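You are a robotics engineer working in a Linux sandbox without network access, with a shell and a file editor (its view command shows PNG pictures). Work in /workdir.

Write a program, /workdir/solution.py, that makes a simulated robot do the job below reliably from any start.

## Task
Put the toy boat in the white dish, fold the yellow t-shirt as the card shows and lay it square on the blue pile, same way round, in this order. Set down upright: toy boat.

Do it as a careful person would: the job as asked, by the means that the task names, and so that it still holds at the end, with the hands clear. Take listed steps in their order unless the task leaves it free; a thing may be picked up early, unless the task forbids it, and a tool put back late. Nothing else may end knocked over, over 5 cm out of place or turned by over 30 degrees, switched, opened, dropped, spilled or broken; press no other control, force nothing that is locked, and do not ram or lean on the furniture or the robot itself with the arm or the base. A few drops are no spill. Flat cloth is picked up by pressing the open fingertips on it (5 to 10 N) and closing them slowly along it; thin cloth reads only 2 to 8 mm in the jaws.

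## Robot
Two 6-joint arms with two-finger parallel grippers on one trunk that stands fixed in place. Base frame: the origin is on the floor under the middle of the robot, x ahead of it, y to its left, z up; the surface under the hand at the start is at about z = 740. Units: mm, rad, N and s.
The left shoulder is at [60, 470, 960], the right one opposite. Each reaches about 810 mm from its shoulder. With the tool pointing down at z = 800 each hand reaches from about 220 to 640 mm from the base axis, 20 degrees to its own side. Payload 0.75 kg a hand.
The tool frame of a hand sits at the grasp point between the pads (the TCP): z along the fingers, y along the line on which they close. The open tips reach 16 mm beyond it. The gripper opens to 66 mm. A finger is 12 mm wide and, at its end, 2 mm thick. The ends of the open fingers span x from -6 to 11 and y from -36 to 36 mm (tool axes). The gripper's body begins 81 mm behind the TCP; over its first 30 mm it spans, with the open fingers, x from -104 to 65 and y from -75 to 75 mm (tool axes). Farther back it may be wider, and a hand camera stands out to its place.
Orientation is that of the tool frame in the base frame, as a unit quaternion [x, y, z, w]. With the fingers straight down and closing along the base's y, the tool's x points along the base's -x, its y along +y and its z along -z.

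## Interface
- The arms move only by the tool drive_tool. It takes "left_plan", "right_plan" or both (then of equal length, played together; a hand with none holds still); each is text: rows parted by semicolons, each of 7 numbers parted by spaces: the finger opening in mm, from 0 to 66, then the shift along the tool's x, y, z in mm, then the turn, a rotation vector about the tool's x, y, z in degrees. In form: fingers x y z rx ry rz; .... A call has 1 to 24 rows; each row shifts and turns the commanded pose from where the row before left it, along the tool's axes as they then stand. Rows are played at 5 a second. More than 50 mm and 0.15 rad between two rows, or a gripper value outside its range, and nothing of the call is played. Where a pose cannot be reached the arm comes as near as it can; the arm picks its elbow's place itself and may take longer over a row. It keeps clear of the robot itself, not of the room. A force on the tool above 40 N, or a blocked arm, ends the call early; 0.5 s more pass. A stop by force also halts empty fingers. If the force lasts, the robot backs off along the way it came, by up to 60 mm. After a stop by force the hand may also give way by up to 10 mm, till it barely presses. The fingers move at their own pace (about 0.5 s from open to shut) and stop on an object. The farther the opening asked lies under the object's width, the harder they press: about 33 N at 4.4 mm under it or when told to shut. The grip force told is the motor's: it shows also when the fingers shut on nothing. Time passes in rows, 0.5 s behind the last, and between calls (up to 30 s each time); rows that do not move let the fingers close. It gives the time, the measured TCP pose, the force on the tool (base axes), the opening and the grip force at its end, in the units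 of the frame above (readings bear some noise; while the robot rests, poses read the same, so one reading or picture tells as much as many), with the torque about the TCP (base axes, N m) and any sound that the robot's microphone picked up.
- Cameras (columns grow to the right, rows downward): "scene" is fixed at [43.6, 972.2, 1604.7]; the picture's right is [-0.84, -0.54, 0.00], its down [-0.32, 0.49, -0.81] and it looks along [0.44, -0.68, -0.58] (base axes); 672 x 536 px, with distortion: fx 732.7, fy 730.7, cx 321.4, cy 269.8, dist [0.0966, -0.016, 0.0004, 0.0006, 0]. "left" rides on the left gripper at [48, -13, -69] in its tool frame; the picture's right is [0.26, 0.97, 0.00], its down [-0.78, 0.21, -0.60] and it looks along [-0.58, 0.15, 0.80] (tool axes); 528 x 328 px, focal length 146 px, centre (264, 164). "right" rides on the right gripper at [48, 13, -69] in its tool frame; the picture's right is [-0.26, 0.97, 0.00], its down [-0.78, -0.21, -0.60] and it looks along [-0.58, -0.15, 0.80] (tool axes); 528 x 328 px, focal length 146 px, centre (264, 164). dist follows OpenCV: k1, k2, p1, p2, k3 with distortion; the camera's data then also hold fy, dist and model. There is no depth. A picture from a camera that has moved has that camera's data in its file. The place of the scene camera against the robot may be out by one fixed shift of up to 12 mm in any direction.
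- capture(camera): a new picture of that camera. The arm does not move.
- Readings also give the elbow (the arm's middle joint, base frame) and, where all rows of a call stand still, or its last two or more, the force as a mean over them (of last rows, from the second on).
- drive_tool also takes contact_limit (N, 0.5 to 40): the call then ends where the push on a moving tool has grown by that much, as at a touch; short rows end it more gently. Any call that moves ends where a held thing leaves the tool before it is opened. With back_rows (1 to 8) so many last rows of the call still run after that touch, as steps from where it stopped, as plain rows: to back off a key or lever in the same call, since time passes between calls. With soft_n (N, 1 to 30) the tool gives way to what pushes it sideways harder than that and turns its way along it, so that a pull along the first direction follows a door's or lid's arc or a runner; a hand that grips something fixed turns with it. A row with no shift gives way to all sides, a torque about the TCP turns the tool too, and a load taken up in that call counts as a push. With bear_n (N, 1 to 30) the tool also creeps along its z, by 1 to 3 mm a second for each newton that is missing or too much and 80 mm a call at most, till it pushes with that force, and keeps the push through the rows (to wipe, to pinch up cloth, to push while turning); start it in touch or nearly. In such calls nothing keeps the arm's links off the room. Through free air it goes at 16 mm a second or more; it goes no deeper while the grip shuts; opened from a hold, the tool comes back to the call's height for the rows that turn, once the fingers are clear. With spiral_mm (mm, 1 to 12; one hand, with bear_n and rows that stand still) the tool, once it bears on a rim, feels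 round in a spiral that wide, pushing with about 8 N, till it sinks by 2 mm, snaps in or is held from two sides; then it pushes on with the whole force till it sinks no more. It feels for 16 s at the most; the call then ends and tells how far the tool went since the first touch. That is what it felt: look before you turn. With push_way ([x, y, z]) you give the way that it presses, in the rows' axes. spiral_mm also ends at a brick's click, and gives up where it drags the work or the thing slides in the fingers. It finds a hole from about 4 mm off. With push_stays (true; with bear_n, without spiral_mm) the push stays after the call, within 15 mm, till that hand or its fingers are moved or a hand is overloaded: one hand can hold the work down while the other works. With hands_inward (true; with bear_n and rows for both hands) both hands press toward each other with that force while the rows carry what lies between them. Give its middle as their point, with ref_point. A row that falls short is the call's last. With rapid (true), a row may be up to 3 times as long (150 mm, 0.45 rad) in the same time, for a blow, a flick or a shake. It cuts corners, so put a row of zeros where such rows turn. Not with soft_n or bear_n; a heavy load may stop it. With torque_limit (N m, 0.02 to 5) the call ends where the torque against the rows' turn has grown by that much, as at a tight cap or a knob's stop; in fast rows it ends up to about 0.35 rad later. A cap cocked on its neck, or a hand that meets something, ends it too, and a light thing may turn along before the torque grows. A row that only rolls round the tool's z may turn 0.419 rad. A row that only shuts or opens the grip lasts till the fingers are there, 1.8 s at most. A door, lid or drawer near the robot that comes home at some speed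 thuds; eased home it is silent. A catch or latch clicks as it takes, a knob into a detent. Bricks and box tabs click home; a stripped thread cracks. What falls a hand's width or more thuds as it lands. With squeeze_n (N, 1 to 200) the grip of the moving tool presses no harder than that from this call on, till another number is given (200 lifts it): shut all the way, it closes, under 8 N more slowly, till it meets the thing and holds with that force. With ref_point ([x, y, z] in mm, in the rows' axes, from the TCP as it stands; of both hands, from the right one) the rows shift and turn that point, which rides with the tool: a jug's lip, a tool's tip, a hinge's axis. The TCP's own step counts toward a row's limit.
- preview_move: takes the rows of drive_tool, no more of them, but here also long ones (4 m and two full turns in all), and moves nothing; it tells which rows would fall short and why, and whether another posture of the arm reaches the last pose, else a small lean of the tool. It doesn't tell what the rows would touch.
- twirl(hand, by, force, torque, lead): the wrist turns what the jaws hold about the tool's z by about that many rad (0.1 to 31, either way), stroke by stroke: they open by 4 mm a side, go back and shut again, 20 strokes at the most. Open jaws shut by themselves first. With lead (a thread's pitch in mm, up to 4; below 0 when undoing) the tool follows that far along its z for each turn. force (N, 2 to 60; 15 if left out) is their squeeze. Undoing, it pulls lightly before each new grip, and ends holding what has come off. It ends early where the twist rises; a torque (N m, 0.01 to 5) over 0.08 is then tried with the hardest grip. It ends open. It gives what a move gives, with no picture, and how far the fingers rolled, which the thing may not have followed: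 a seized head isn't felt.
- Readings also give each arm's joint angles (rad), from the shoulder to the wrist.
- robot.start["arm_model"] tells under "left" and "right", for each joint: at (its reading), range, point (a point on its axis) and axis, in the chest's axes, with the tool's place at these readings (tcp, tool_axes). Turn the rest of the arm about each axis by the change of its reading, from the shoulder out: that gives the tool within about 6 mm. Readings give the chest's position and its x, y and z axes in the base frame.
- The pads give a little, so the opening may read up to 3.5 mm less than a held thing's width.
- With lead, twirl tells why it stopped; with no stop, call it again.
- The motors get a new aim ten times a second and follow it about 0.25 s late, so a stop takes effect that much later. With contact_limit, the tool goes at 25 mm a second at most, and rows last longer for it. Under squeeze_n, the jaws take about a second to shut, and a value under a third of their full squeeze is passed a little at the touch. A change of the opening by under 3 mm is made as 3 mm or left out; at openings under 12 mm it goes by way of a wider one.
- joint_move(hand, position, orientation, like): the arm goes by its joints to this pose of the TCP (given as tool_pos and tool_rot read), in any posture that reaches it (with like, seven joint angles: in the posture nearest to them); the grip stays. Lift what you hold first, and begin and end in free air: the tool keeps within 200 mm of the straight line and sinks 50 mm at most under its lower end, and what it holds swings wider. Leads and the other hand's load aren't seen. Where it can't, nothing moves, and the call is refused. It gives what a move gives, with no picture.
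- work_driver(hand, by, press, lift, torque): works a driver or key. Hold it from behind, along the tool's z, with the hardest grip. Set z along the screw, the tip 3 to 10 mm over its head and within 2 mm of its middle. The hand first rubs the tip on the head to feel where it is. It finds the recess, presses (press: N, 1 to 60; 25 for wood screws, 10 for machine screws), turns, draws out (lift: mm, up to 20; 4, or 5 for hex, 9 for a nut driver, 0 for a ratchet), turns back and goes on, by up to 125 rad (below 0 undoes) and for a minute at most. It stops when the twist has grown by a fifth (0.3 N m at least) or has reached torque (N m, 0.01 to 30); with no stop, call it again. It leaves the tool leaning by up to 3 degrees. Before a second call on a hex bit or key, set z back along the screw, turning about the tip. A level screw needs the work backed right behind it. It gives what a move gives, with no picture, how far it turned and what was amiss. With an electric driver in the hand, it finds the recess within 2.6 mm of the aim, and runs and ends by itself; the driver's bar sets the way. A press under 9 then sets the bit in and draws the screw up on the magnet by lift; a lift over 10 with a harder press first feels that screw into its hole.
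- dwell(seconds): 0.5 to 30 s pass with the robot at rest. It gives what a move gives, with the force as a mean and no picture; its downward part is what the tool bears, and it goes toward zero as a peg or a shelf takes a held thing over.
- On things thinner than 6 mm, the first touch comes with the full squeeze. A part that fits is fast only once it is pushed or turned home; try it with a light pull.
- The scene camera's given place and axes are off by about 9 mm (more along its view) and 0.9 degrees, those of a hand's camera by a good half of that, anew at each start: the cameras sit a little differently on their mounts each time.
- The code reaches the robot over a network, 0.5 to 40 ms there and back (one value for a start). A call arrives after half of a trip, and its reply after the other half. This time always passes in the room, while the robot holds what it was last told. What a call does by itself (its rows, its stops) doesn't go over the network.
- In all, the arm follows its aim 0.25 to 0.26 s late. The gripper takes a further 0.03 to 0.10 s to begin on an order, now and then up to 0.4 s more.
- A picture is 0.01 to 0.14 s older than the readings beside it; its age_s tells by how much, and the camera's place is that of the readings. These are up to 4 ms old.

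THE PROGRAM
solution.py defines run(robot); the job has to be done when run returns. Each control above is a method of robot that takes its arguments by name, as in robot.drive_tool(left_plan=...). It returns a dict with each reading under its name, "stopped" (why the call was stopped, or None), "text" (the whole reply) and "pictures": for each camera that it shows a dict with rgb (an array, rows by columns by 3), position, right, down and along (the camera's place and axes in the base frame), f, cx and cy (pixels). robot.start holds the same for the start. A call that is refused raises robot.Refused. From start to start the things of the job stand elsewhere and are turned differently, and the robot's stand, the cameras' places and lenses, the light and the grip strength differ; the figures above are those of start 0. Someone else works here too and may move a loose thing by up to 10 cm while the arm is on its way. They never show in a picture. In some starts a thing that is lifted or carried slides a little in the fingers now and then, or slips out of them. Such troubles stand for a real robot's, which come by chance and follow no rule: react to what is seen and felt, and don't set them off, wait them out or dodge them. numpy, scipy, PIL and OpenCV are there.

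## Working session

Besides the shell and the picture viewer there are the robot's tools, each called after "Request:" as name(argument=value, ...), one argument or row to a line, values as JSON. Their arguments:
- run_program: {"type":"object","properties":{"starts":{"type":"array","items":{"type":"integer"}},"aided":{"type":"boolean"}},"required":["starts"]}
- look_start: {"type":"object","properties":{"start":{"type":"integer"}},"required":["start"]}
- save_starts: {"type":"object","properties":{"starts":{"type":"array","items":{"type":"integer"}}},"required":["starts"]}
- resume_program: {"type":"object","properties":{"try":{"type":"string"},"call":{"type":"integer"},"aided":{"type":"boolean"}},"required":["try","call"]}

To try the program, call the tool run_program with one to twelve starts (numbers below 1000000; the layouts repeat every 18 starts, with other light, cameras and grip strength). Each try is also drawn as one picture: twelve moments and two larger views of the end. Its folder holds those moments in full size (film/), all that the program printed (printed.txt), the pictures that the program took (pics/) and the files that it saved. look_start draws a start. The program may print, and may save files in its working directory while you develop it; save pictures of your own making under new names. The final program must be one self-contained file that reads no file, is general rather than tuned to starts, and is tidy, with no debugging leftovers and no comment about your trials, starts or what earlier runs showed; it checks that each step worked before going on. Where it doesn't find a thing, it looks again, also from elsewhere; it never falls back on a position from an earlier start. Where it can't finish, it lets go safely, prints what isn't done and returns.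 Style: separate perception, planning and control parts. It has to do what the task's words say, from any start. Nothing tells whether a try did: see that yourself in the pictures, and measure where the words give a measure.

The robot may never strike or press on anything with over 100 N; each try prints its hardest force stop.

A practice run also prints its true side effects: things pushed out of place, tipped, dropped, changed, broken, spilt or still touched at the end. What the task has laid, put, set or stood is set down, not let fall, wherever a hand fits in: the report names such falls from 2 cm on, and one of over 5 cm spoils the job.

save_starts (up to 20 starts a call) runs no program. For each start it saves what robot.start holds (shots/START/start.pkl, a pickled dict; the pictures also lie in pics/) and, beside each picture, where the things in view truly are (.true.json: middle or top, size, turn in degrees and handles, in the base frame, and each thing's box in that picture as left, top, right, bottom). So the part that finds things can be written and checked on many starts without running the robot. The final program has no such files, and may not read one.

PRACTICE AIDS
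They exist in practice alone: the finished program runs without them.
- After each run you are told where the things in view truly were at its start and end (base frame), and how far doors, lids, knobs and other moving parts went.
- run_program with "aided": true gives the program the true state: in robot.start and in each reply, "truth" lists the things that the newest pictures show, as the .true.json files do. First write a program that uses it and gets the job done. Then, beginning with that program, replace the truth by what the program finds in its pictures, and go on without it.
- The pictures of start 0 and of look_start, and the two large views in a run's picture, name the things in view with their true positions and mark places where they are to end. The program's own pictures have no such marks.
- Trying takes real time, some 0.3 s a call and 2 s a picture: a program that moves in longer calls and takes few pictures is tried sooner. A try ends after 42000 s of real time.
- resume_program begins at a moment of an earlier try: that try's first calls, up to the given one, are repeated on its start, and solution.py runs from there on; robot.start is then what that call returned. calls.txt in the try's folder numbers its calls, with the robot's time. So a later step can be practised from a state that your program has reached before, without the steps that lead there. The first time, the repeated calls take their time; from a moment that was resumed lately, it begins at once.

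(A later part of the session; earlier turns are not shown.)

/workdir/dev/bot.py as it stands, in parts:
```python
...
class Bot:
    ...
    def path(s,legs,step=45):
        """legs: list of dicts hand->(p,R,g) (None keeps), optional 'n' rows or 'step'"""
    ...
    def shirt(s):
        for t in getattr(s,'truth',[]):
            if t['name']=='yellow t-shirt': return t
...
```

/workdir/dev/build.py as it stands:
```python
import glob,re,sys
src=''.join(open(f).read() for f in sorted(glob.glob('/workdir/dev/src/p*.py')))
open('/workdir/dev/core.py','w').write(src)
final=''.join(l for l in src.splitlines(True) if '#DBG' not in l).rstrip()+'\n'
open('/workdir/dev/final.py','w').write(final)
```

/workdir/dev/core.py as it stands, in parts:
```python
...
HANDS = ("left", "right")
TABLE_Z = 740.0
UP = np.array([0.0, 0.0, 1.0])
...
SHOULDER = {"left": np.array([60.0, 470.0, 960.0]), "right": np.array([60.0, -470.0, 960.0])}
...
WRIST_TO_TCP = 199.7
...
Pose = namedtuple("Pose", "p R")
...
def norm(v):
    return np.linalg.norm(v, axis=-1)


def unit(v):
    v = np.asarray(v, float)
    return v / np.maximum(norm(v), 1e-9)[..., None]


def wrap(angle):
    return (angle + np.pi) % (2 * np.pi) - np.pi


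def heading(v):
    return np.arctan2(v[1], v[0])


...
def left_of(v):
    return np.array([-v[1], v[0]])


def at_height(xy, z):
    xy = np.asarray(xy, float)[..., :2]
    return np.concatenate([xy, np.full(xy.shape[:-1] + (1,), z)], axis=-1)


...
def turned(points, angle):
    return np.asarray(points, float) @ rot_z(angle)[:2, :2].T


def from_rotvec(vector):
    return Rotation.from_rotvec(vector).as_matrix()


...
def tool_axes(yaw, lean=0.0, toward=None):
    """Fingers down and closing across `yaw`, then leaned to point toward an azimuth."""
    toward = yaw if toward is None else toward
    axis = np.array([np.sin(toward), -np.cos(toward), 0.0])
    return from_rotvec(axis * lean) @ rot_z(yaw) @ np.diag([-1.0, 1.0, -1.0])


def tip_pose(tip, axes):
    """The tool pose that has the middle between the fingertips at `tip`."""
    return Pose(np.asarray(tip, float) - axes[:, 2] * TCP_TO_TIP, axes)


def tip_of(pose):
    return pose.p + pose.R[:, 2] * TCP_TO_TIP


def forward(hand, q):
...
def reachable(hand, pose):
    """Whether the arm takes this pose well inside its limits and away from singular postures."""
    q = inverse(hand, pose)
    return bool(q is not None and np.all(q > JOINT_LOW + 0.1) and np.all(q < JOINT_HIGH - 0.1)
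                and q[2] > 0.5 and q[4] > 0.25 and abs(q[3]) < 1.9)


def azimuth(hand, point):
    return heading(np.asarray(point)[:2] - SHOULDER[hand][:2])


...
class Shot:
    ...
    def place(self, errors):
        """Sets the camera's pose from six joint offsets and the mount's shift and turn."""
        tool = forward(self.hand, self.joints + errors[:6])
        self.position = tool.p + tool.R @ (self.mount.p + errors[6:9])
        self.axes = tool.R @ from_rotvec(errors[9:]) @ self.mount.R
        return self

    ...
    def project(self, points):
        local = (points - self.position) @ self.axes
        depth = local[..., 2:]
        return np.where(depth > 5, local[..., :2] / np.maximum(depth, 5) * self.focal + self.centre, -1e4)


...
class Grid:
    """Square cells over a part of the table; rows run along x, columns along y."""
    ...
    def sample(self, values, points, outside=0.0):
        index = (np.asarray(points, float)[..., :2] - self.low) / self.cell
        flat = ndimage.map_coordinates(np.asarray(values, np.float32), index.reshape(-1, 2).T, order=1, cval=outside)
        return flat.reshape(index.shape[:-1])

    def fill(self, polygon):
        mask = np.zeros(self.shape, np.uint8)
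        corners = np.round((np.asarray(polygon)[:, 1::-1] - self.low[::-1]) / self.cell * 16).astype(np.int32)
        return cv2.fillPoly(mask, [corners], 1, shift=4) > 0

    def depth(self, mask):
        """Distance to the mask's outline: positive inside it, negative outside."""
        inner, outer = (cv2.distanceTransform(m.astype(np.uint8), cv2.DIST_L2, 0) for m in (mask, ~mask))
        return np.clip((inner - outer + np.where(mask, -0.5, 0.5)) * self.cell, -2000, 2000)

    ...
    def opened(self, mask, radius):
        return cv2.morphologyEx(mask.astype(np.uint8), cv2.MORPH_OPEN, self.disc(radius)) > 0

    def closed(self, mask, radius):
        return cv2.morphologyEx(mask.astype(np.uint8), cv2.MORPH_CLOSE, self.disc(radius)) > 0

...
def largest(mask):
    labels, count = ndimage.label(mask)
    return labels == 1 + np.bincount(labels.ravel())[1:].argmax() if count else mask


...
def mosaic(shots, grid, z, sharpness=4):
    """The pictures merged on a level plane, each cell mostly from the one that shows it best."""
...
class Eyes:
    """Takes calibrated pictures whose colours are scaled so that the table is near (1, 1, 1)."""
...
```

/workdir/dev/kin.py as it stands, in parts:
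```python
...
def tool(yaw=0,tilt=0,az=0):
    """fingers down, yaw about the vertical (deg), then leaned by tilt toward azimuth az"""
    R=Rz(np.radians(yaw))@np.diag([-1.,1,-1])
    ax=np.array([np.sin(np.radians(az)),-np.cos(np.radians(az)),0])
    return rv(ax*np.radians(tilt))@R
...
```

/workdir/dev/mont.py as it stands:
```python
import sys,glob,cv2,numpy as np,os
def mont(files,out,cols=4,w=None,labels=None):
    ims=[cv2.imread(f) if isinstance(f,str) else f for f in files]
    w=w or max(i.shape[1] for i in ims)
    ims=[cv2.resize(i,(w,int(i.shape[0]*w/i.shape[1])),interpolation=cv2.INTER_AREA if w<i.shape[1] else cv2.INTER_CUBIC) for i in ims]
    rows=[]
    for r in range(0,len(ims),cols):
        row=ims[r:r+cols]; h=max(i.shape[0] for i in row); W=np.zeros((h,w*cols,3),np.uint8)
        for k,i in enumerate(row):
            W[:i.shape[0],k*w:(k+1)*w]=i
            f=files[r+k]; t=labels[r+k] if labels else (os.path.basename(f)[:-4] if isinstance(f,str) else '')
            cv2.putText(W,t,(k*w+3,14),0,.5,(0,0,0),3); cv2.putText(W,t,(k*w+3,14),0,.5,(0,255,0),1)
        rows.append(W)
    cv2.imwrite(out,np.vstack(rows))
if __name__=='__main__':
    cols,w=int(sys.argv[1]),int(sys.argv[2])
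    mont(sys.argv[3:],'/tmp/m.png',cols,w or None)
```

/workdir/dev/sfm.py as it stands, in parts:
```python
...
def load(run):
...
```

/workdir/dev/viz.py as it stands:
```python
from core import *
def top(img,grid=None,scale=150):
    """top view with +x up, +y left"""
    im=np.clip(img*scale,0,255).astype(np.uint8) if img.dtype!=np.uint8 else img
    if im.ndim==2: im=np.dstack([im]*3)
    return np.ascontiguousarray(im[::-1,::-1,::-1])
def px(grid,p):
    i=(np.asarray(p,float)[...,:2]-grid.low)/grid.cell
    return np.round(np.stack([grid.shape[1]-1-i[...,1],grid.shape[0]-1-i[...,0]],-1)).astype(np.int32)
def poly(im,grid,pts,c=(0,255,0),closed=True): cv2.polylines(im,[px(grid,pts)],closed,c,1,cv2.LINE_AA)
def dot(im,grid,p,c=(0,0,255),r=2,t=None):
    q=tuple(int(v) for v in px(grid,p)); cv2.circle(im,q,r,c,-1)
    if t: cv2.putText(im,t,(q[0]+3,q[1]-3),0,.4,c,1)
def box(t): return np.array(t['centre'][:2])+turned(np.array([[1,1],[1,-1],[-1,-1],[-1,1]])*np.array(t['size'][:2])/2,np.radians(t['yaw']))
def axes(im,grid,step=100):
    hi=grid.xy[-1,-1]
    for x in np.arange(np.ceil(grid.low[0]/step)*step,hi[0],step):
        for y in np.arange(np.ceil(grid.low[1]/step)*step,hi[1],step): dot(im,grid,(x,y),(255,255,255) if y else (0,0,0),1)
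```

View /tmp/m.png

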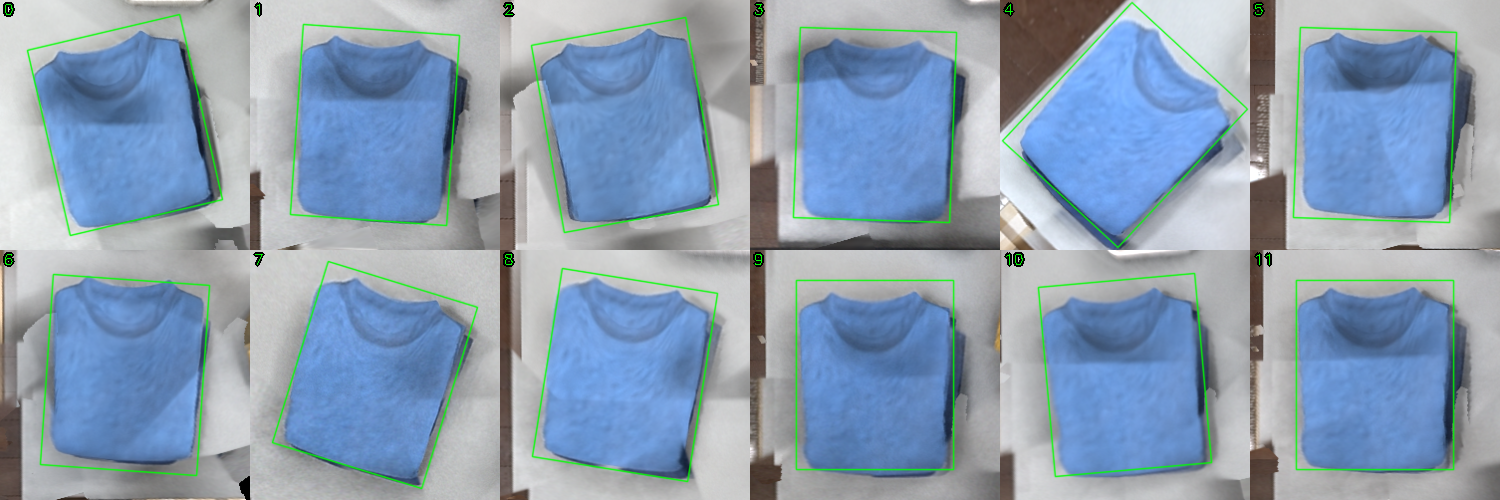

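```bash
cd /workdir/dev; cat > src/p45_find.py <<'E'
# ======================================================================================
# Perception: the things on the table
# ======================================================================================

class Box(namedtuple("Box", "centre yaw size")):
    """A level rectangle; its first side runs along `yaw`."""

    @classmethod
    def around(cls, points):
        centre, size, angle = cv2.minAreaRect(np.asarray(points, np.float32))
        box = cls(np.array(centre), np.radians(angle), np.array(size))
        return box if size[0] >= size[1] else cls(box.centre, box.yaw + np.pi / 2, box.size[::-1])

    def reversed(self):
        return self._replace(yaw=wrap(self.yaw + np.pi))

    def local(self, points):
        return turned(np.asarray(points)[..., :2] - self.centre, -self.yaw)

    def world(self, points):
        return self.centre + turned(points, self.yaw)

    def corners(self, margin=0.0):
        return self.world(np.array([[1, 1], [1, -1], [-1, -1], [-1, 1]]) * (self.size / 2 + margin))

    def distance(self, points):
        """Distance to the rectangle's outline, negative inside it."""
        beyond = np.abs(self.local(points)) - self.size / 2
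        return norm(np.maximum(beyond, 0)) + np.minimum(beyond.max(axis=-1), 0)


def excess(picture, channel, over):
    """By which share of it one colour channel exceeds another."""
    return (picture[..., channel] - picture[..., over]) / (np.maximum(picture[..., channel], 0) + 0.05)


def is_red(picture):
    return excess(picture, 0, 1) > 0.45


def is_blue(picture):
    return excess(picture, 2, 0) > 0.3


def is_yellow(picture):
    return (excess(picture, 1, 2) > 0.37) & ~is_red(picture)


def blobs(mask):
    labels, count = ndimage.label(mask)
    return [labels == label for label in range(1, count + 1)]


def hull(grid, mask):
    return cv2.convexHull(grid.xy[mask].astype(np.float32))[:, 0].astype(float)


ROOM = Grid((40, -860), (960, 700), 4.0)


def find_table(shots):
    """The outline of the table top."""
    picture, _ = mosaic(shots, ROOM, TABLE_Z)
    level = picture.max(axis=2)
    pale = (level > 0.6) & (level - picture.min(axis=2) < 0.16 * level)
    top = largest(ROOM.opened(pale | is_blue(picture) | is_yellow(picture), 24))
    return hull(ROOM, top) if top.any() else None


def find_card(points):
    """The ground that the leaning card stands on, from points on its printed face."""
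    points = points[(points[:, 2] > TABLE_Z + 40) & (points[:, 2] < TABLE_Z + 280) & (norm(points[:, :2]) < 1200)]
    if len(points) < 60:
        return None
    trios = points[np.random.default_rng(0).integers(len(points), size=(300, 3))]
    normals = np.cross(trios[:, 1] - trios[:, 0], trios[:, 2] - trios[:, 0])
    near = np.abs(((points[:, None] - trios[:, 0]) * unit(normals)).sum(axis=2)) < 8
    face = points[near[:, np.argmax(near.sum(axis=0) * (norm(normals) > 1))]]
    middle = face.mean(axis=0)
    normal = np.linalg.svd(face - middle, full_matrices=False)[2][2]
    normal *= np.sign(-normal[:2] @ middle[:2])
    back = -unit(normal[:2])
    foot = middle[:2] - back * (middle[2] - TABLE_Z) * normal[2] / norm(normal[:2])
    low, high = np.percentile((face[:, :2] - foot) @ left_of(back), [1, 99])
    return Box(foot + back * 85 + left_of(back) * (low + high) / 2, heading(back), np.array([170, high - low + 90]))


def find_pile(shots, z):
    """The top shirt of the blue pile; the box's yaw points to its collar."""
    rough = largest(ROOM.opened(is_blue(mosaic(shots, ROOM, z)[0]), 32))
    if ROOM.area(rough) < 15000:
        return None
    grid = Grid.around(ROOM.xy[rough].mean(axis=0), 210, 1.5)
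    picture, _ = mosaic(shots, grid, z)
    blue = largest(grid.opened(is_blue(picture), 4))
    lit = picture[..., 2] > 0.55 * np.median(picture[blue, 2])
    top = ndimage.binary_fill_holes(largest(grid.opened(blue & lit, 4)))
    pile = Box.around(grid.xy[top])
    along, across = np.moveaxis(pile.local(grid.xy), -1, 0)
    neckline = grid.fill(hull(grid, top)) & ~top & (np.abs(across) < pile.size[1] / 4)
    return pile if np.sign(along[neckline]).sum() > 0 else pile.reversed()


def find_dish(shots, keep_out):
    """The rim of the dish: the bright, rounded rectangle that best stands out from the table."""
    grid = Grid((150, -500), (850, 600), 2.5)
    picture, quality = mosaic(shots, grid, TABLE_Z + 18)
    white = cv2.GaussianBlur(picture.min(axis=2), None, 0.7)
    best, best_contrast = None, 1.08
    for level in np.arange(0.85, 1.7, 0.05):
        bright = grid.opened(ndimage.binary_fill_holes((white > level) & (quality > 0)), 12)
        for blob in blobs(bright):
            if not 5000 < grid.area(blob) < 25000:
                continue
            box = Box.around(grid.xy[blob])
            if (grid.area(blob) < 0.85 * box.size.prod() or box.size[0] > 1.7 * box.size[1]
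                    or any(thing.distance(box.centre) < 30 for thing in keep_out)):
                continue
            inner, outer = (grid.sample(white, np.linspace(c, np.roll(c, 1, axis=0), 14)[2:-2]).mean(axis=0)
                            for c in (box.corners(-2), box.corners(5)))
            contrast = np.sort(inner / np.maximum(outer, 0.1))[:2].mean()
            if contrast > best_contrast:
                best, best_contrast = box, contrast
    return best


def find_boat(shots, grid, deck_z):
    """The boat's hull: a red blob of its size that isn't a print on the shirt. Yaw points to the bow."""
    picture, _ = mosaic(shots, grid, deck_z)
    red, yellow = grid.closed(is_red(picture), 3), is_yellow(picture)
    best, best_area = None, 350
    for blob in blobs(grid.opened(ndimage.binary_fill_holes(grid.closed(red, 12)), 6)):
        box = Box.around(grid.xy[blob])
        around = np.abs(box.distance(grid.xy) - 12) < 8
        area = grid.area(blob & red)
        if area > best_area and 35 < box.size[0] < 100 and box.size[1] < 60 and yellow[around].mean() < 0.5:
            best, best_area = blob, area
    if best is None:
        return None
    points = grid.xy[grid.fill(hull(grid, best))]
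    yaw = heading(np.linalg.eigh(np.cov(points.T))[1][:, 1])
    low, high = (f(turned(points, -yaw), axis=0) for f in (np.min, np.max))
    boat = Box(turned((low + high) / 2, yaw), yaw, high - low)
    return boat if boat.local(points)[:, 0].mean() < 0 else boat.reversed()
E
python3 build.py; cat > t2.py <<'E'
import sys,pickle,glob; sys.path.insert(0,'/workdir/dev')
from harness import *
from viz import *
from mont import mont
ims=[];lab=[]
for f in sorted(glob.glob(sys.argv[1]+'/survey.pkl'),key=lambda f:int(f.split('start')[1].split('/')[0])):
    k=f.split('start')[1].split('/')[0]
    S,E,P,T=pickle.load(open(f,'rb'))[:4]
    ey=Eyes(None,S,E); t0=time.time()
    tab=find_table(S); card=find_card(P); pile=find_pile(S,775); dish=find_dish(S,[card,pile]); boat=find_boat(S,Grid((150,-600),(800,500),2.5),755)
    g=ROOM; m,q=mosaic(S,g,740); im=top(m); poly(im,g,tab,(0,255,255))
    o=[k,'%.1fs'%(time.time()-t0)]
    for b,n,off in ((card,None,0),(pile,'folded blue t-shirt',90),(dish,'white dish',0),(boat,'toy boat',0)):
        if b is None: o.append('NONE'); continue
        poly(im,g,b.corners()); dot(im,g,b.world(b.size*[.5,0]))
        if n in T: o+=['|',b.centre-T[n]['centre'][:2],b.size,round(np.degrees(wrap(b.yaw-np.radians(T[n]['yaw']+off))),1)]
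    print(*o,file=sys.stderr)
    ims.append(im); lab.append(f'{k}')
mont(ims,'/tmp/m.png',4,350,lab)
E
python3 t2.py '/workdir/runs/005_*'
```

```text
0 3.9s | [-6.2  2.5] [219.2 179.4] 0.6 | [-0.8  5.2] [117.5  92.5] -179.0 NONE
1 3.8s | [-6.8  1.1] [217.3 182.2] 0.4 | [0.1 2.1] [120.7  97.9] -179.8 | [-5.7  1.6] [59.9 28.5] 0.8
2 4.1s | [-3.7 -3.2] [222.1 179.1] 1.4 | [ 3.1 -2.1] [121.  98.] -179.4 NONE
3 3.8s | [-8.2 -2.3] [216.  180.7] 0.2 | [-4. -5.] [121.5  95.3] -179.8 NONE
4 4.0s | [-4.   1.7] [216.6 183.6] -0.7 | [ 3.8 -0.1] [122.3  97.5] -179.9 NONE
5 2.5s | [-1.5 -4.7] [217.9 182.2] 1.1 | [-6.9 -6.4] [106.8  81.1] -179.7 | [-5.6  0.7] [57.4 33. ] -2.1
6 2.1s | [ 5.8 -6.4] [219.6 185.7] 2.5 | [11.6 -1.9] [122.5  96.4] -178.6 NONE
7 2.2s | [-5.6  2.7] [218.5 185.3] 1.9 | [3.4 6.9] [120.3  97.2] -180.0 NONE
8 2.0s | [-2.7  1.4] [218.9 184.3] 0.9 | [6.5 2.4] [121.6  98.4] -179.4 | [-1.   0.6] [56.  25.3] 168.4
9 2.0s | [-12.2  -7.4] [218.6 191.6] 1.8 | [-6.1 -0.3] [122.7  99.6] 179.4 NONE
10 2.0s | [-11.7  -2.9] [219.4 186.5] 2.0 | [-4.3  3.8] [122.3  99. ] -179.6 | [-4.1  3. ] [57. 27.] 4.2
11 2.1s | [-7.4 -1.7] [219.9 184.2] 0.9 | [ 0.3 -1.4] [126.   95.9] -179.5 NONE
```

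View /tmp/m.png

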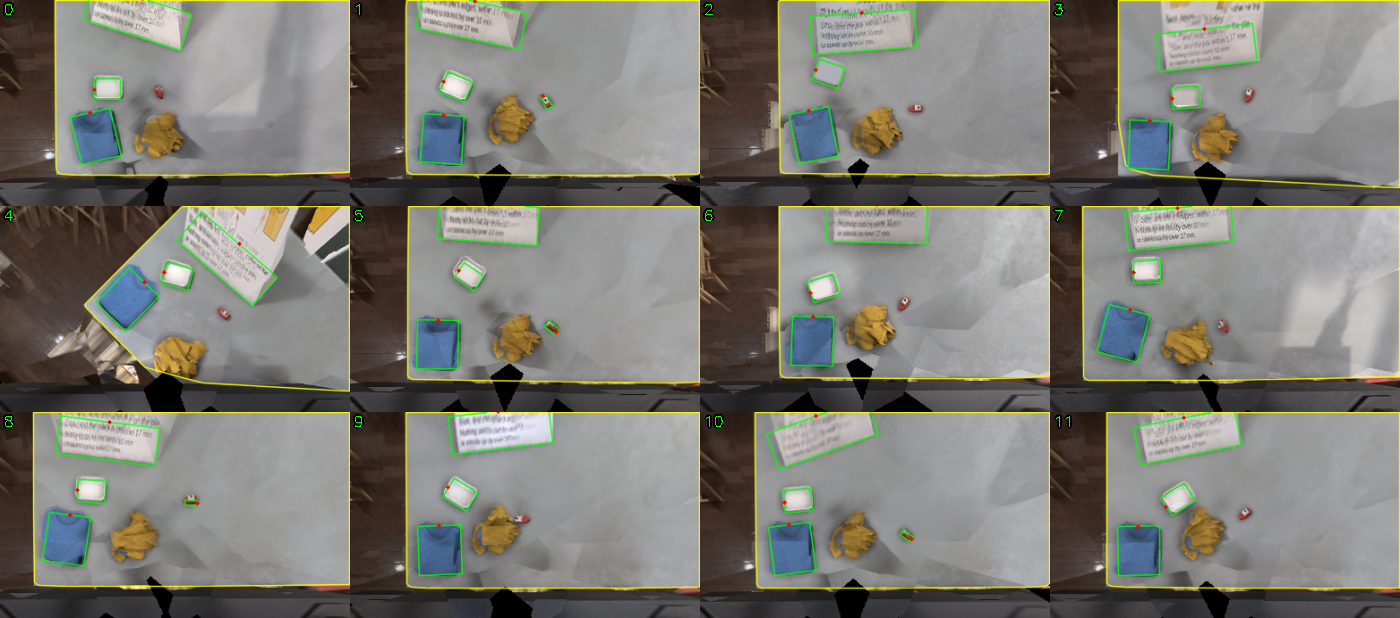

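```bash
cd /workdir/dev; cat > t1.py <<'E'
import sys,pickle; sys.path.insert(0,'/workdir/dev')
from harness import *
from viz import *
from mont import mont
ims=[];lab=[]
for k in range(12):
    S,E,P,T=pickle.load(open(f'/workdir/runs/005_start{k}/survey.pkl','rb'))
    ey=Eyes(None,S,E)
    g=Grid.around(T['toy boat']['centre'],60,2.5); m,q=mosaic(S,g,755); r=is_red(m)
    a=g.closed(r,3); b=ndimage.binary_fill_holes(g.closed(a,12)); c=g.opened(b,6)
    ims.append(top(np.dstack([r,b,c])*1.0,scale=250)); lab.append(f'{k}')
    d=pickle.load(open(f'/workdir/shots/{k}/start.pkl','rb'))
    print(k,d['chest position'],np.array(d['chest axes'])[0]*1000,*[(np.degrees(E[h][:6]),E[h][6:9],np.degrees(E[h][9:])) for h in HANDS])
mont(ims,'/tmp/m.png',12,110,lab)
E
python3 t1.py | sed 's/array//g'
```

```text
0 [-0.1, -0.1, 959.8] [1000.    -0.2    0. ] (([-0.5,  0.1, -0.2,  0.3,  1.9, -1.1]), ([ 2.8, -2.3, -8.7]), ([0.3, 0.6, 0.1])) (([ 0.9, -0. ,  0.1, -1.7, -0.8, -3. ]), ([12.1,  1.1, -5.9]), ([ 0.5,  0.3, -0.3]))
1 [-0.0, -0.1, 959.9] [1000.    -0.2    0. ] (([ 0.4, -0. , -0. , -1.6,  0.9, -0.4]), ([-6.6,  2.1,  6.3]), ([-0.1,  0.3,  0. ])) (([-1. ,  0.1, -0.2,  3.4,  0.8,  2.1]), ([2.3, 0.3, 0.7]), ([-0.2,  0.4,  0.2]))
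2 [-0.0, -0.0, 960.1] [1000.    -0.2    0. ] (([-1. , -0.1, -0.1,  3.4, -0. , -0.5]), ([-1.4, -4.6,  3.3]), ([0.1, 0.2, 0.1])) (([-1.2, -0.1, -0. ,  2.5,  0.6, -1.8]), ([ 5.8,  2.7, -4.8]), ([ 0.7, -0.9, -0.2]))
3 [0.1, 0.0, 959.9] [1000.    0.    0.] (([-0.6,  0. , -0.1,  2.6,  1.4,  1. ]), ([-1.8, -1.3,  2.1]), ([ 0.3,  0.1, -0.1])) (([-1.6, -0. ,  0.1,  3.4,  2.9,  0.8]), ([-5.4,  3.2,  1.3]), ([-0. ,  0.2,  0. ]))
4 [0.0, -0.1, 960.0] [1000.    0.    0.] (([-0.2, -0. , -0. ,  1. , -0.4,  0. ]), ([-2.9, -1.3,  1.7]), ([-0.6, -0.5,  0. ])) (([ 0.8,  0. , -0.3, -2.8,  0.5,  0.1]), ([-1.1,  1.8, -5.3]), ([-0.3, -0. , -0. ]))
5 [0.0, -0.1, 959.9] [1000.    0.    0.] (([-0.4, -0.2,  0. ,  2.5, -0.7,  0.3]), ([-4.8, -1.2,  1.7]), ([ 0.1,  0. , -0. ])) (([-1.6, -0.1, -0. ,  3.3,  1.6,  1.3]), ([-1.7,  1.6,  3. ]), ([ 0.1, -0.1,  0.1]))
6 [0.2, 0.0, 960.0] [1000.    -0.2    0. ] (([-0.9,  0.1, -0.2,  2.8, -1.9,  0.2]), ([-1.1, -2.9, -2.1]), ([-0.4, -0.2,  0. ])) (([ 0.4,  0.2,  0.1, -0.9, -3.5,  2.5]), ([-4.9, -2.2, 12.6]), ([ 0.3, -0. ,  0.3]))
7 [-0.0, 0.0, 959.9] [1000.    -0.2    0. ] (([-0.2,  0. , -0.1, -0.9,  0.6,  0. ]), ([ 6. , -1.7, -0.6]), ([-0.3,  0.5, -0. ])) (([ 1. ,  0.1,  0. , -1. , -2.6, -1.2]), ([ 2.9,  6. , -4. ]), ([-0.2,  0.2, -0.2]))
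8 [0.1, -0.1, 959.8] [1000.    -0.2    0. ] (([ 0.5, -0.4,  0.2, -1.7, -0.3,  0.2]), ([10.1, -2.3, -5.2]), ([ 0.4, -0.3, -0. ])) (([ 0.2, -0.3,  0.3,  0.1, -1.8, -0.1]), ([-2.7,  1.2, -3.2]), ([-0.1, -0.1, -0. ]))
9 [0.1, -0.1, 960.0] [1000.    -0.2    0. ] (([ 0.6, -0.3,  0.1, -1.4,  2.9,  2.2]), ([ 1.7, -0.2, -9.2]), ([ 0.7,  0.1, -0.2])) (([ 0.1, -0.3,  0.4, -1.1,  1.8, -0.7]), ([-6. ,  2.2,  2. ]), ([ 0.4,  0.1, -0.1]))
10 [-0.1, 0.0, 959.9] [1000.    -0.2    0. ] (([-0.8, -0. , -0.1,  1.4,  2.6, -2.6]), ([-2.7,  6.1,  1.9]), ([-0.2, -0.3,  0.2])) (([-0.1, -0.1, -0.1,  2.2,  0.6, -0.4]), ([-2.5, -0.1,  1.6]), ([ 0.2,  0.8, -0.1]))
11 [-0.0, 0.1, 959.8] [1000.    -0.2    0. ] (([-0. ,  0.1, -0.1,  0.2,  0.9,  0.4]), ([ 7.2,  3.9, -1.8]), ([ 0.1, -0.2, -0.1])) (([-0.1, -0.2,  0.4, -0.5,  1. , -0.1]), ([-3.4, -0.3,  0.2]), ([ 0. ,  0.3, -0. ]))
```

View /tmp/m.png

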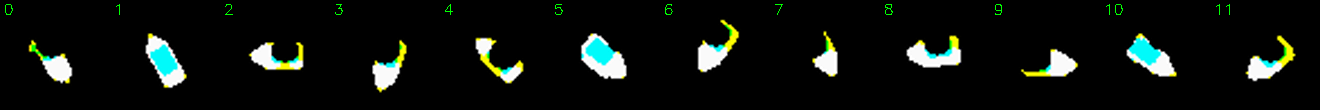

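```bash
cd /workdir/dev; cat > t1.py <<'E'
import sys,pickle; sys.path.insert(0,'/workdir/dev')
from harness import *
from viz import *
from mont import mont
ims=[];lab=[]
for k in range(12):
    S,E,P,T=pickle.load(open(f'/workdir/runs/005_start{k}/survey.pkl','rb'))
    for h in ('left',):
        own=[s.place(E[h]) for s in S if s.hand==h]
        im=np.percentile(np.array([s.rgb for s in own]),70,axis=0).astype(np.uint8)
        s=own[0]; tool=forward(h,s.joints+E[h][:6])
        Z=3; x0,y0=170,95
        im=cv2.resize(im[y0:y0+75,x0:x0+150,::-1],None,fx=Z,fy=Z,interpolation=cv2.INTER_CUBIC)
        for sg in (1,-1):
            pts=np.array([[-6,33*sg,-10],[-6,33*sg,16],[6,33*sg,16],[6,33*sg,-10]],float)
            u=s.project(tool.p+pts@tool.R.T)
            cv2.polylines(im,[np.round((u-[x0,y0]+.5)*Z).astype(np.int32)],False,(0,255,0),1)
        ims.append(im); lab.append(f'{k}')
mont(ims,'/tmp/m.png',3,450,lab)
E
python3 t1.py
```

```text
(no output)
```

View /tmp/m.png

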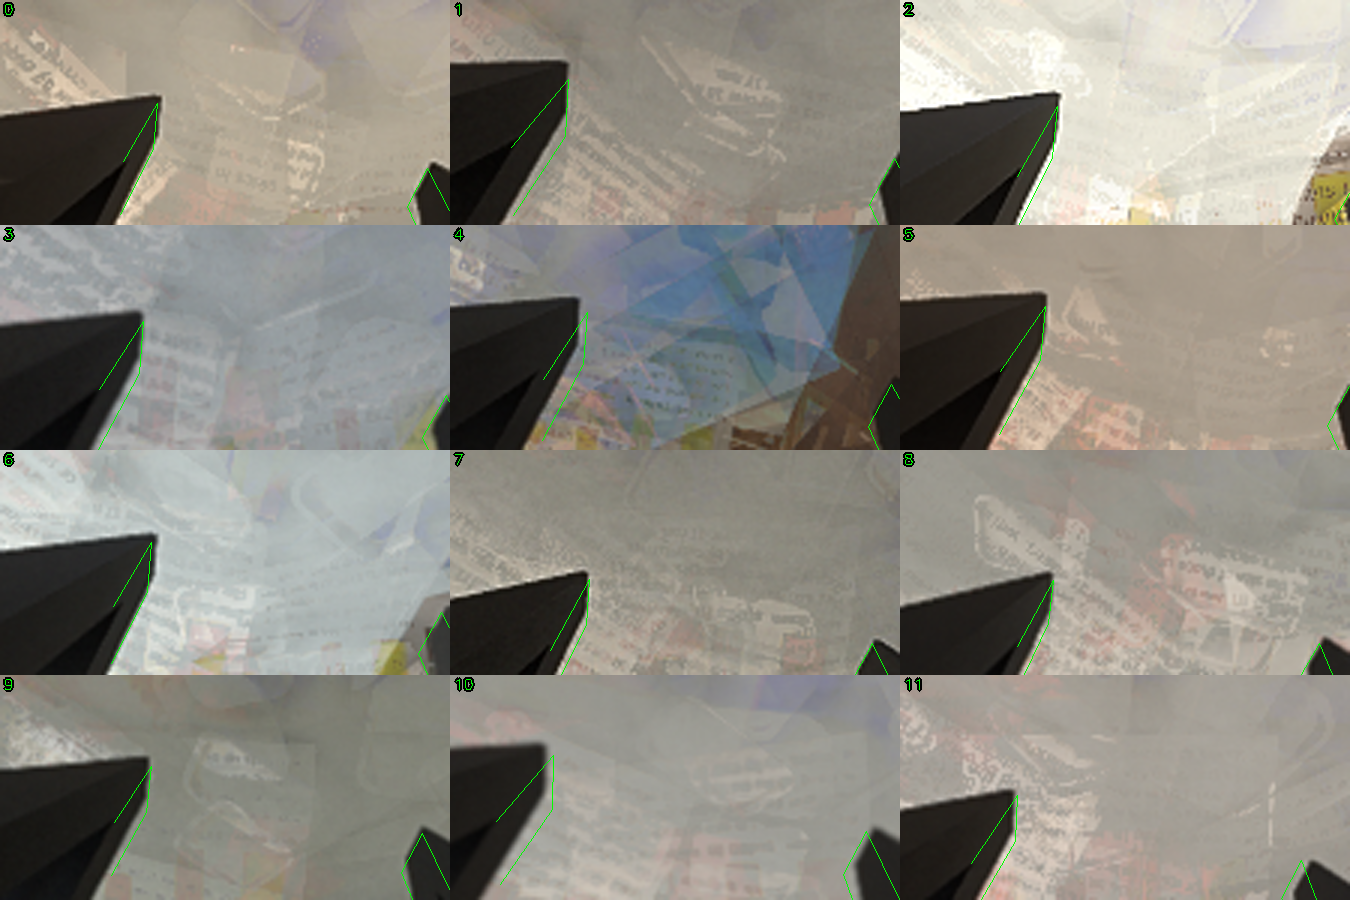

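```bash
cd /workdir/dev; python3 - <<'E'
import re
s=open('src/p45_find.py').read()
i=s.index('def find_boat')
s=s[:i]+'''def find_boat(shots, grid, deck_z):
    """The boat's hull: a red blob of its size that isn't a print on the shirt. Yaw points to the bow."""
    picture, _ = mosaic(shots, grid, deck_z)
    red, yellow = is_red(picture), is_yellow(picture)
    hulls = []
    for blob in blobs(grid.closed(grid.opened(red, 1.5), 10)):
        if grid.area(blob) > 200:
            box = Box.around(grid.xy[blob])
            around = np.abs(box.distance(grid.xy) - 12) < 8
            if 25 < box.size[0] < 100 and 14 < box.size[1] < 60 and yellow[around].mean() < 0.5:
                hulls.append(blob)
    if not hulls:
        return None
    points = grid.xy[grid.fill(hull(grid, max(hulls, key=np.sum)))]
    yaw = heading(np.linalg.eigh(np.cov(points.T))[1][:, 1])
    low, high = (f(turned(points, -yaw), axis=0) for f in (np.min, np.max))
    boat = Box(turned((low + high) / 2, yaw), yaw, high - low)
    return boat if boat.local(points)[:, 0].mean() < 0 else boat.reversed()


def find_yellow(shots, room, z):
    """Where the yellow shirt lies, as a mask on the ROOM grid."""
    yellow = is_yellow(mosaic(shots, ROOM, z)[0]) & (room.card.distance(ROOM.xy) > 0)
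    yellow &= ROOM.depth(ROOM.fill(room.table)) > -40
    return ndimage.binary_fill_holes(largest(ROOM.closed(ROOM.opened(yellow, 8), 8)))


Room = namedtuple("Room", "table card pile pile_z dish")


'''
s=s.replace('''def find_dish(shots, keep_out):
    """The rim of the dish: the bright, rounded rectangle that best stands out from the table."""
    grid = Grid((150, -500), (850, 600), 2.5)
''','''def find_dish(shots, grid, keep_out):
    """The rim of the dish: the bright, rounded rectangle that best stands out from the table."""
''').replace('''ROOM = Grid((40, -860), (960, 700), 4.0)
''','''ROOM = Grid((40, -860), (960, 700), 4.0)
BENCH = Grid((120, -620), (840, 580), 2.5)
''').replace("> 0.6) & (level","> 0.55) & (level")
open('src/p45_find.py','w').write(s)
E
cat > src/p50_plan.py <<'E'
# ======================================================================================
# Planning: poses of the hands
# ======================================================================================

CAMERA_MOUNT = np.array([48.0, 0.0, -69.0])


def within_span(hand, pose):
    """Whether the wrist is near enough to the shoulder; far out, the arm may stretch more."""
    far = np.clip((norm(tip_of(pose)[:2] - SHOULDER[hand][:2]) - 650) / 100, 0, 1)
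    return norm(pose.p - pose.R[:, 2] * WRIST_TO_TCP - SHOULDER[hand]) <= 566 + 28 * far


def least_lean(hand, pose_at, most=1.65):
    """The first of the poses pose_at(lean) that the arm reaches, or None."""
    for lean in np.arange(0.0, most, 0.02):
        pose = pose_at(lean)
        if within_span(hand, pose):
            return pose if reachable(hand, pose) else None
    return None


def hold_pose(hand, tip, yaw):
    """Fingertips at a point, leaning toward it no more than the reach demands."""
    toward = azimuth(hand, tip)
    return least_lean(hand, lambda lean: tip_pose(tip, tool_axes(yaw, lean, toward)))


def pinch_pose(hand, tip, closing):
    """Both fingertips level, closing as nearly along the wanted direction as the reach allows."""
    toward = azimuth(hand, tip)
    off = wrap(2 * (closing + np.pi / 2 - toward)) / 2
    for share in np.linspace(1, 0, 11):
        pose = least_lean(hand, lambda lean: tip_pose(tip, tool_axes(toward + share * off, lean)), 0.9)
        if pose is not None:
            return pose
    return None


def yaw_of(pose):
    """The tool's yaw, once its lean is taken out."""
    swing = np.cross(pose.R[:, 2], -UP)
    upright = from_rotvec(unit(swing) * np.arccos(np.clip(-pose.R[2, 2], -1, 1))) @ pose.R
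    return heading(-upright[:, 0])


def view_pose(hand, target, distance, yaw=None):
    """Has the hand's camera look at a point, from as steeply above as it can."""
    toward = azimuth(hand, target)

    def pose_at(lean):
        axes = tool_axes(toward if yaw is None else yaw, lean, toward)
        sight = axes @ unit([-0.07, 0.0, 1.0])
        return Pose(np.asarray(target, float) - sight * distance - axes @ CAMERA_MOUNT, axes)

    return least_lean(hand, pose_at, 1.2)


def moved(pose, shift):
    return Pose(pose.p + shift, pose.R)


# ======================================================================================
# Planning: the boat
# ======================================================================================

DECK_Z = TABLE_Z + 15
DISH_FLOOR, DISH_RIM, HEAP_HEIGHT = 5.0, 22.0, 85.0


def boat_grip(hand, tip, yaw, pitch):
    """A pose that closes across a hull lying along `yaw`, rolled only as far as the reach demands."""
    side = yaw + np.copysign(np.pi / 2, wrap(azimuth(hand, tip) - yaw))
    roll_axis = np.array([np.sin(side), -np.cos(side), 0.0])
    return least_lean(hand, lambda roll: tip_pose(tip, from_rotvec(roll_axis * roll) @ tool_axes(yaw, pitch)), 0.6)


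def plan_boat_carry(hand, boat, goal, floor, goal_yaws):
    """Poses to take the boat and to stand it at the goal, with the jaws as level as can be."""
    hold = np.array([-0.1 * boat.size[0], 0.0])
    best, best_cost = None, np.inf
    for flip, pitch in itertools.product((0, np.pi), np.arange(0.0, 0.8, 0.08)):
        take = boat_grip(hand, at_height(boat.world(hold), TABLE_Z + 5), boat.yaw + flip, pitch)
        if take is None or abs(wrap(boat.yaw + flip - azimuth(hand, boat.centre))) > 2.0:
            continue
        for yaw in goal_yaws:
            stand = boat_grip(hand, at_height(goal + turned(hold, yaw - flip), TABLE_Z + 5 + floor), yaw, pitch)
            if stand is not None:
                cost = take.R[2, 1] ** 2 + 2 * stand.R[2, 1] ** 2 + 0.1 * pitch ** 2
                if cost < best_cost:
                    best, best_cost = (take, stand), cost
    return best


def obstacle_heights(room, shirt):
    """How high a carried boat has to be over each cell of the ROOM grid."""
    heights = np.zeros(ROOM.shape)
    for near, height in ((room.dish.distance(ROOM.xy) < 55, DISH_RIM),
                         (room.pile.distance(ROOM.xy) < 55, room.pile_z - TABLE_Z + 8),
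                         (ROOM.depth(shirt) > -35, HEAP_HEIGHT)):
        heights[near] = np.maximum(heights[near], height)
    return heights


def low_route(start, end, heights):
    """Points from start to end, as (x, y, lift), that go round high things rather than over them."""
    best, best_cost = None, np.inf
    share = np.linspace(0, 1, int(norm(end - start) / 30) + 3)
    for bulge in np.arange(-120, 121, 15):
        points = start + np.outer(share, end - start) + np.outer(np.sin(np.pi * share), left_of(unit(end - start))) * bulge
        lift = ndimage.maximum_filter1d(ROOM.sample(heights, points), 3) + 16
        cost = lift.sum() + abs(bulge)
        if cost < best_cost:
            best, best_cost = np.column_stack([points, lift]), cost
    return best


def handover_place(room, shirt):
    """A free spot on the table that both hands reach with little lean."""
    free = np.minimum.reduce([room.dish.distance(ROOM.xy), room.pile.distance(ROOM.xy), -ROOM.depth(shirt),
                              room.card.distance(ROOM.xy) - 40, ROOM.depth(ROOM.fill(room.table))])
    reach = np.maximum(*(norm(ROOM.xy - SHOULDER[hand][:2]) for hand in HANDS))
    cost = np.maximum(reach, 600) + 4 * np.maximum(55 - free, 0) + 0.15 * norm(ROOM.xy - room.dish.centre)
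    return ROOM.xy[np.unravel_index(cost.argmin(), ROOM.shape)]


E
python3 build.py; sed -i 's/find_dish(S,\[card,pile\]); boat=find_boat(S,Grid((150,-600),(800,500),2.5),755)/find_dish(S,BENCH,[card,pile]); boat=find_boat(S,BENCH,755); room=Room(tab,card,pile,775,dish); sh=find_yellow(S,room,765); ho=handover_place(room,sh)/; s/^    print(\*o,file=sys.stderr)/    dot(im,g,ho,(255,0,255),3); H=obstacle_heights(room,sh); t0=time.time(); pl=plan_boat_carry("right",boat,ho,0,np.radians([-15,0,15])); r=low_route(boat.centre,ho,H); poly(im,g,r,(255,0,0),False); r2=low_route(ho,dish.centre,H); poly(im,g,r2,(255,0,0),False); o+=[ho,r[:,2].max(),r2[:,2].max(),None if pl is None else np.degrees([np.arcsin(p.R[2,1]) for p in pl]),"%.1f"%(time.time()-t0)]; print(*o,file=sys.stderr)/' t2.py; python3 t2.py '/workdir/runs/005_*' 2>&1 | cut -d'|' -f4-
```

```text
 [-16.2  -5.4] [29.7 25.7] 4.7 [228. 104.] 77.51176452636719 59.0 [ 0. -0.] 0.0
Traceback (most recent call last):
  File "/workdir/dev/t2.py", line 17, in <module>
    dot(im,g,ho,(255,0,255),3); H=obstacle_heights(room,sh); t0=time.time(); pl=plan_boat_carry("right",boat,ho,0,np.radians([-15,0,15])); r=low_route(boat.centre,ho,H); poly(im,g,r,(255,0,0),False); r2=low_route(ho,dish.centre,H); poly(im,g,r2,(255,0,0),False); o+=[ho,r[:,2].max(),r2[:,2].max(),None if pl is None else np.degrees([np.arcsin(p.R[2,1]) for p in pl]),"%.1f"%(time.time()-t0)]; print(*o,file=sys.stderr)
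                                                                                ~~~~~~~~~~~~~~~^^^^^^^^^^^^^^^^^^^^^^^^^^^^^^^^^^^^^^^^^^
  File "/workdir/dev/core.py", line 754, in plan_boat_carry
    hold = np.array([-0.1 * boat.size[0], 0.0])
                            ^^^^^^^^^
AttributeError: 'NoneType' object has no attribute 'size'
```

View /tmp/m.png

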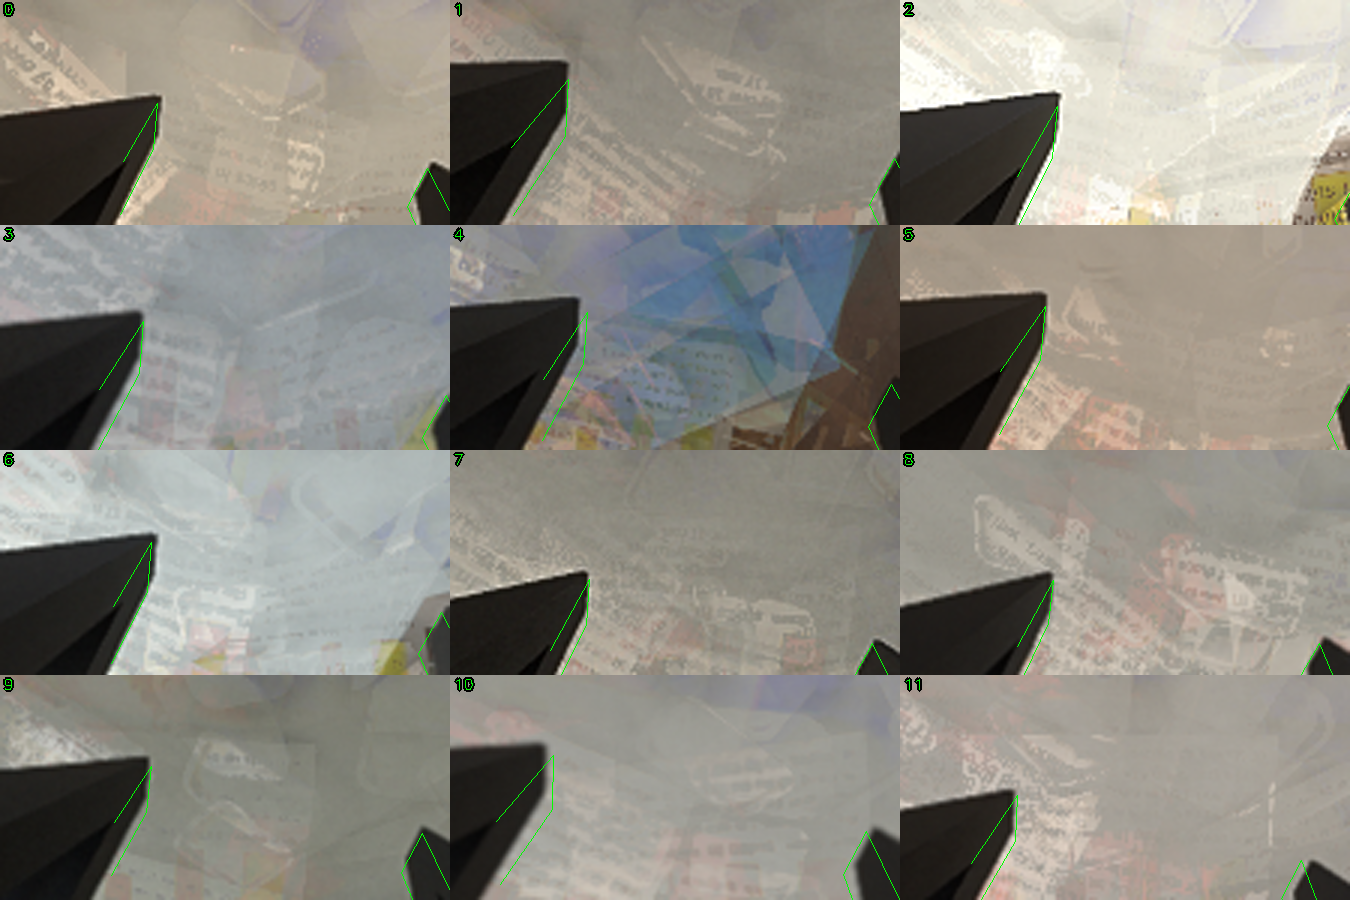

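```bash
cd /workdir/dev; python3 - <<'E'
s=open('src/p45_find.py').read()
s=s.replace("blobs(grid.closed(grid.opened(red, 1.5), 10))","blobs(grid.closed(red, 10))")
open('src/p45_find.py','w').write(s)
s=open('src/p50_plan.py').read()
s=s.replace("def handover_place(room, shirt):","def handover_place(room, shirt, boat):").replace("""    cost = np.maximum(reach, 600) + 4 * np.maximum(55 - free, 0) + 0.15 * norm(ROOM.xy - room.dish.centre)
""","""    way = norm(ROOM.xy - boat.centre) + norm(ROOM.xy - room.dish.centre)
    cost = np.maximum(reach, 600) + 4 * np.maximum(50 - free, 0) + 0.7 * way
""")
open('src/p50_plan.py','w').write(s)
E
python3 build.py; sed -i 's/handover_place(room,sh)/handover_place(room,sh,boat)/' t2.py; python3 t2.py '/workdir/runs/005_*' 2>&1 | cut -d'|' -f4-
```

```text
 [-13.3  -4.5] [38.2 28.1] 11.5 [512.   0.] 16.0 38.0 [-0.   3.4] 0.0
 [-5.   1.8] [62.9 28.4] 0.0 [572.   0.] 16.0 38.0 [ 0.  28.6] 0.0
 [-1.2 -2. ] [55.2 27.9] -0.6 [464.   0.] 16.0 38.0 [ 0. -0.] 0.0
 [-11.5  -4.6] [59.2 29.1] 169.4 [484. -20.] 38.0 38.0 [0.  2.3] 0.0
 [-3.7 -3. ] [60.4 28.6] -0.2 [496. -72.] 16.0 38.0 [0. 0.] 0.0
 [-4.9  1. ] [58.5 33.9] -4.0 [492.   0.] 16.0 38.0 [-0.  11.5] 0.0
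 [ 8.1 -1.1] [59.4 29.4] -3.6 [520.   0.] 16.0 38.0 [-3.4  2.3] 0.1
 [-3.4 -0.4] [40.6 28.5] 157.7 [416. -36.] 16.0 38.0 [0. 0.] 0.0
 [2.6 1.4] [58.3 32.4] -2.2 [480.   0.] 16.0 38.0 [0.  2.3] 0.0
 [-10.6  -4.9] [60.4 29.6] -172.7 [508. -48.] 91.8830337524414 38.0 [-0.  0.] 0.0
 [-4.9  2.3] [59. 28.] 3.0 [296. -84.] 16.0 101.0 [0. 0.] 0.0
 [-7.2 -4.8] [57.7 29.5] -0.6 [552.  -4.] 16.0 38.0 [-0.   2.3] 0.1
```

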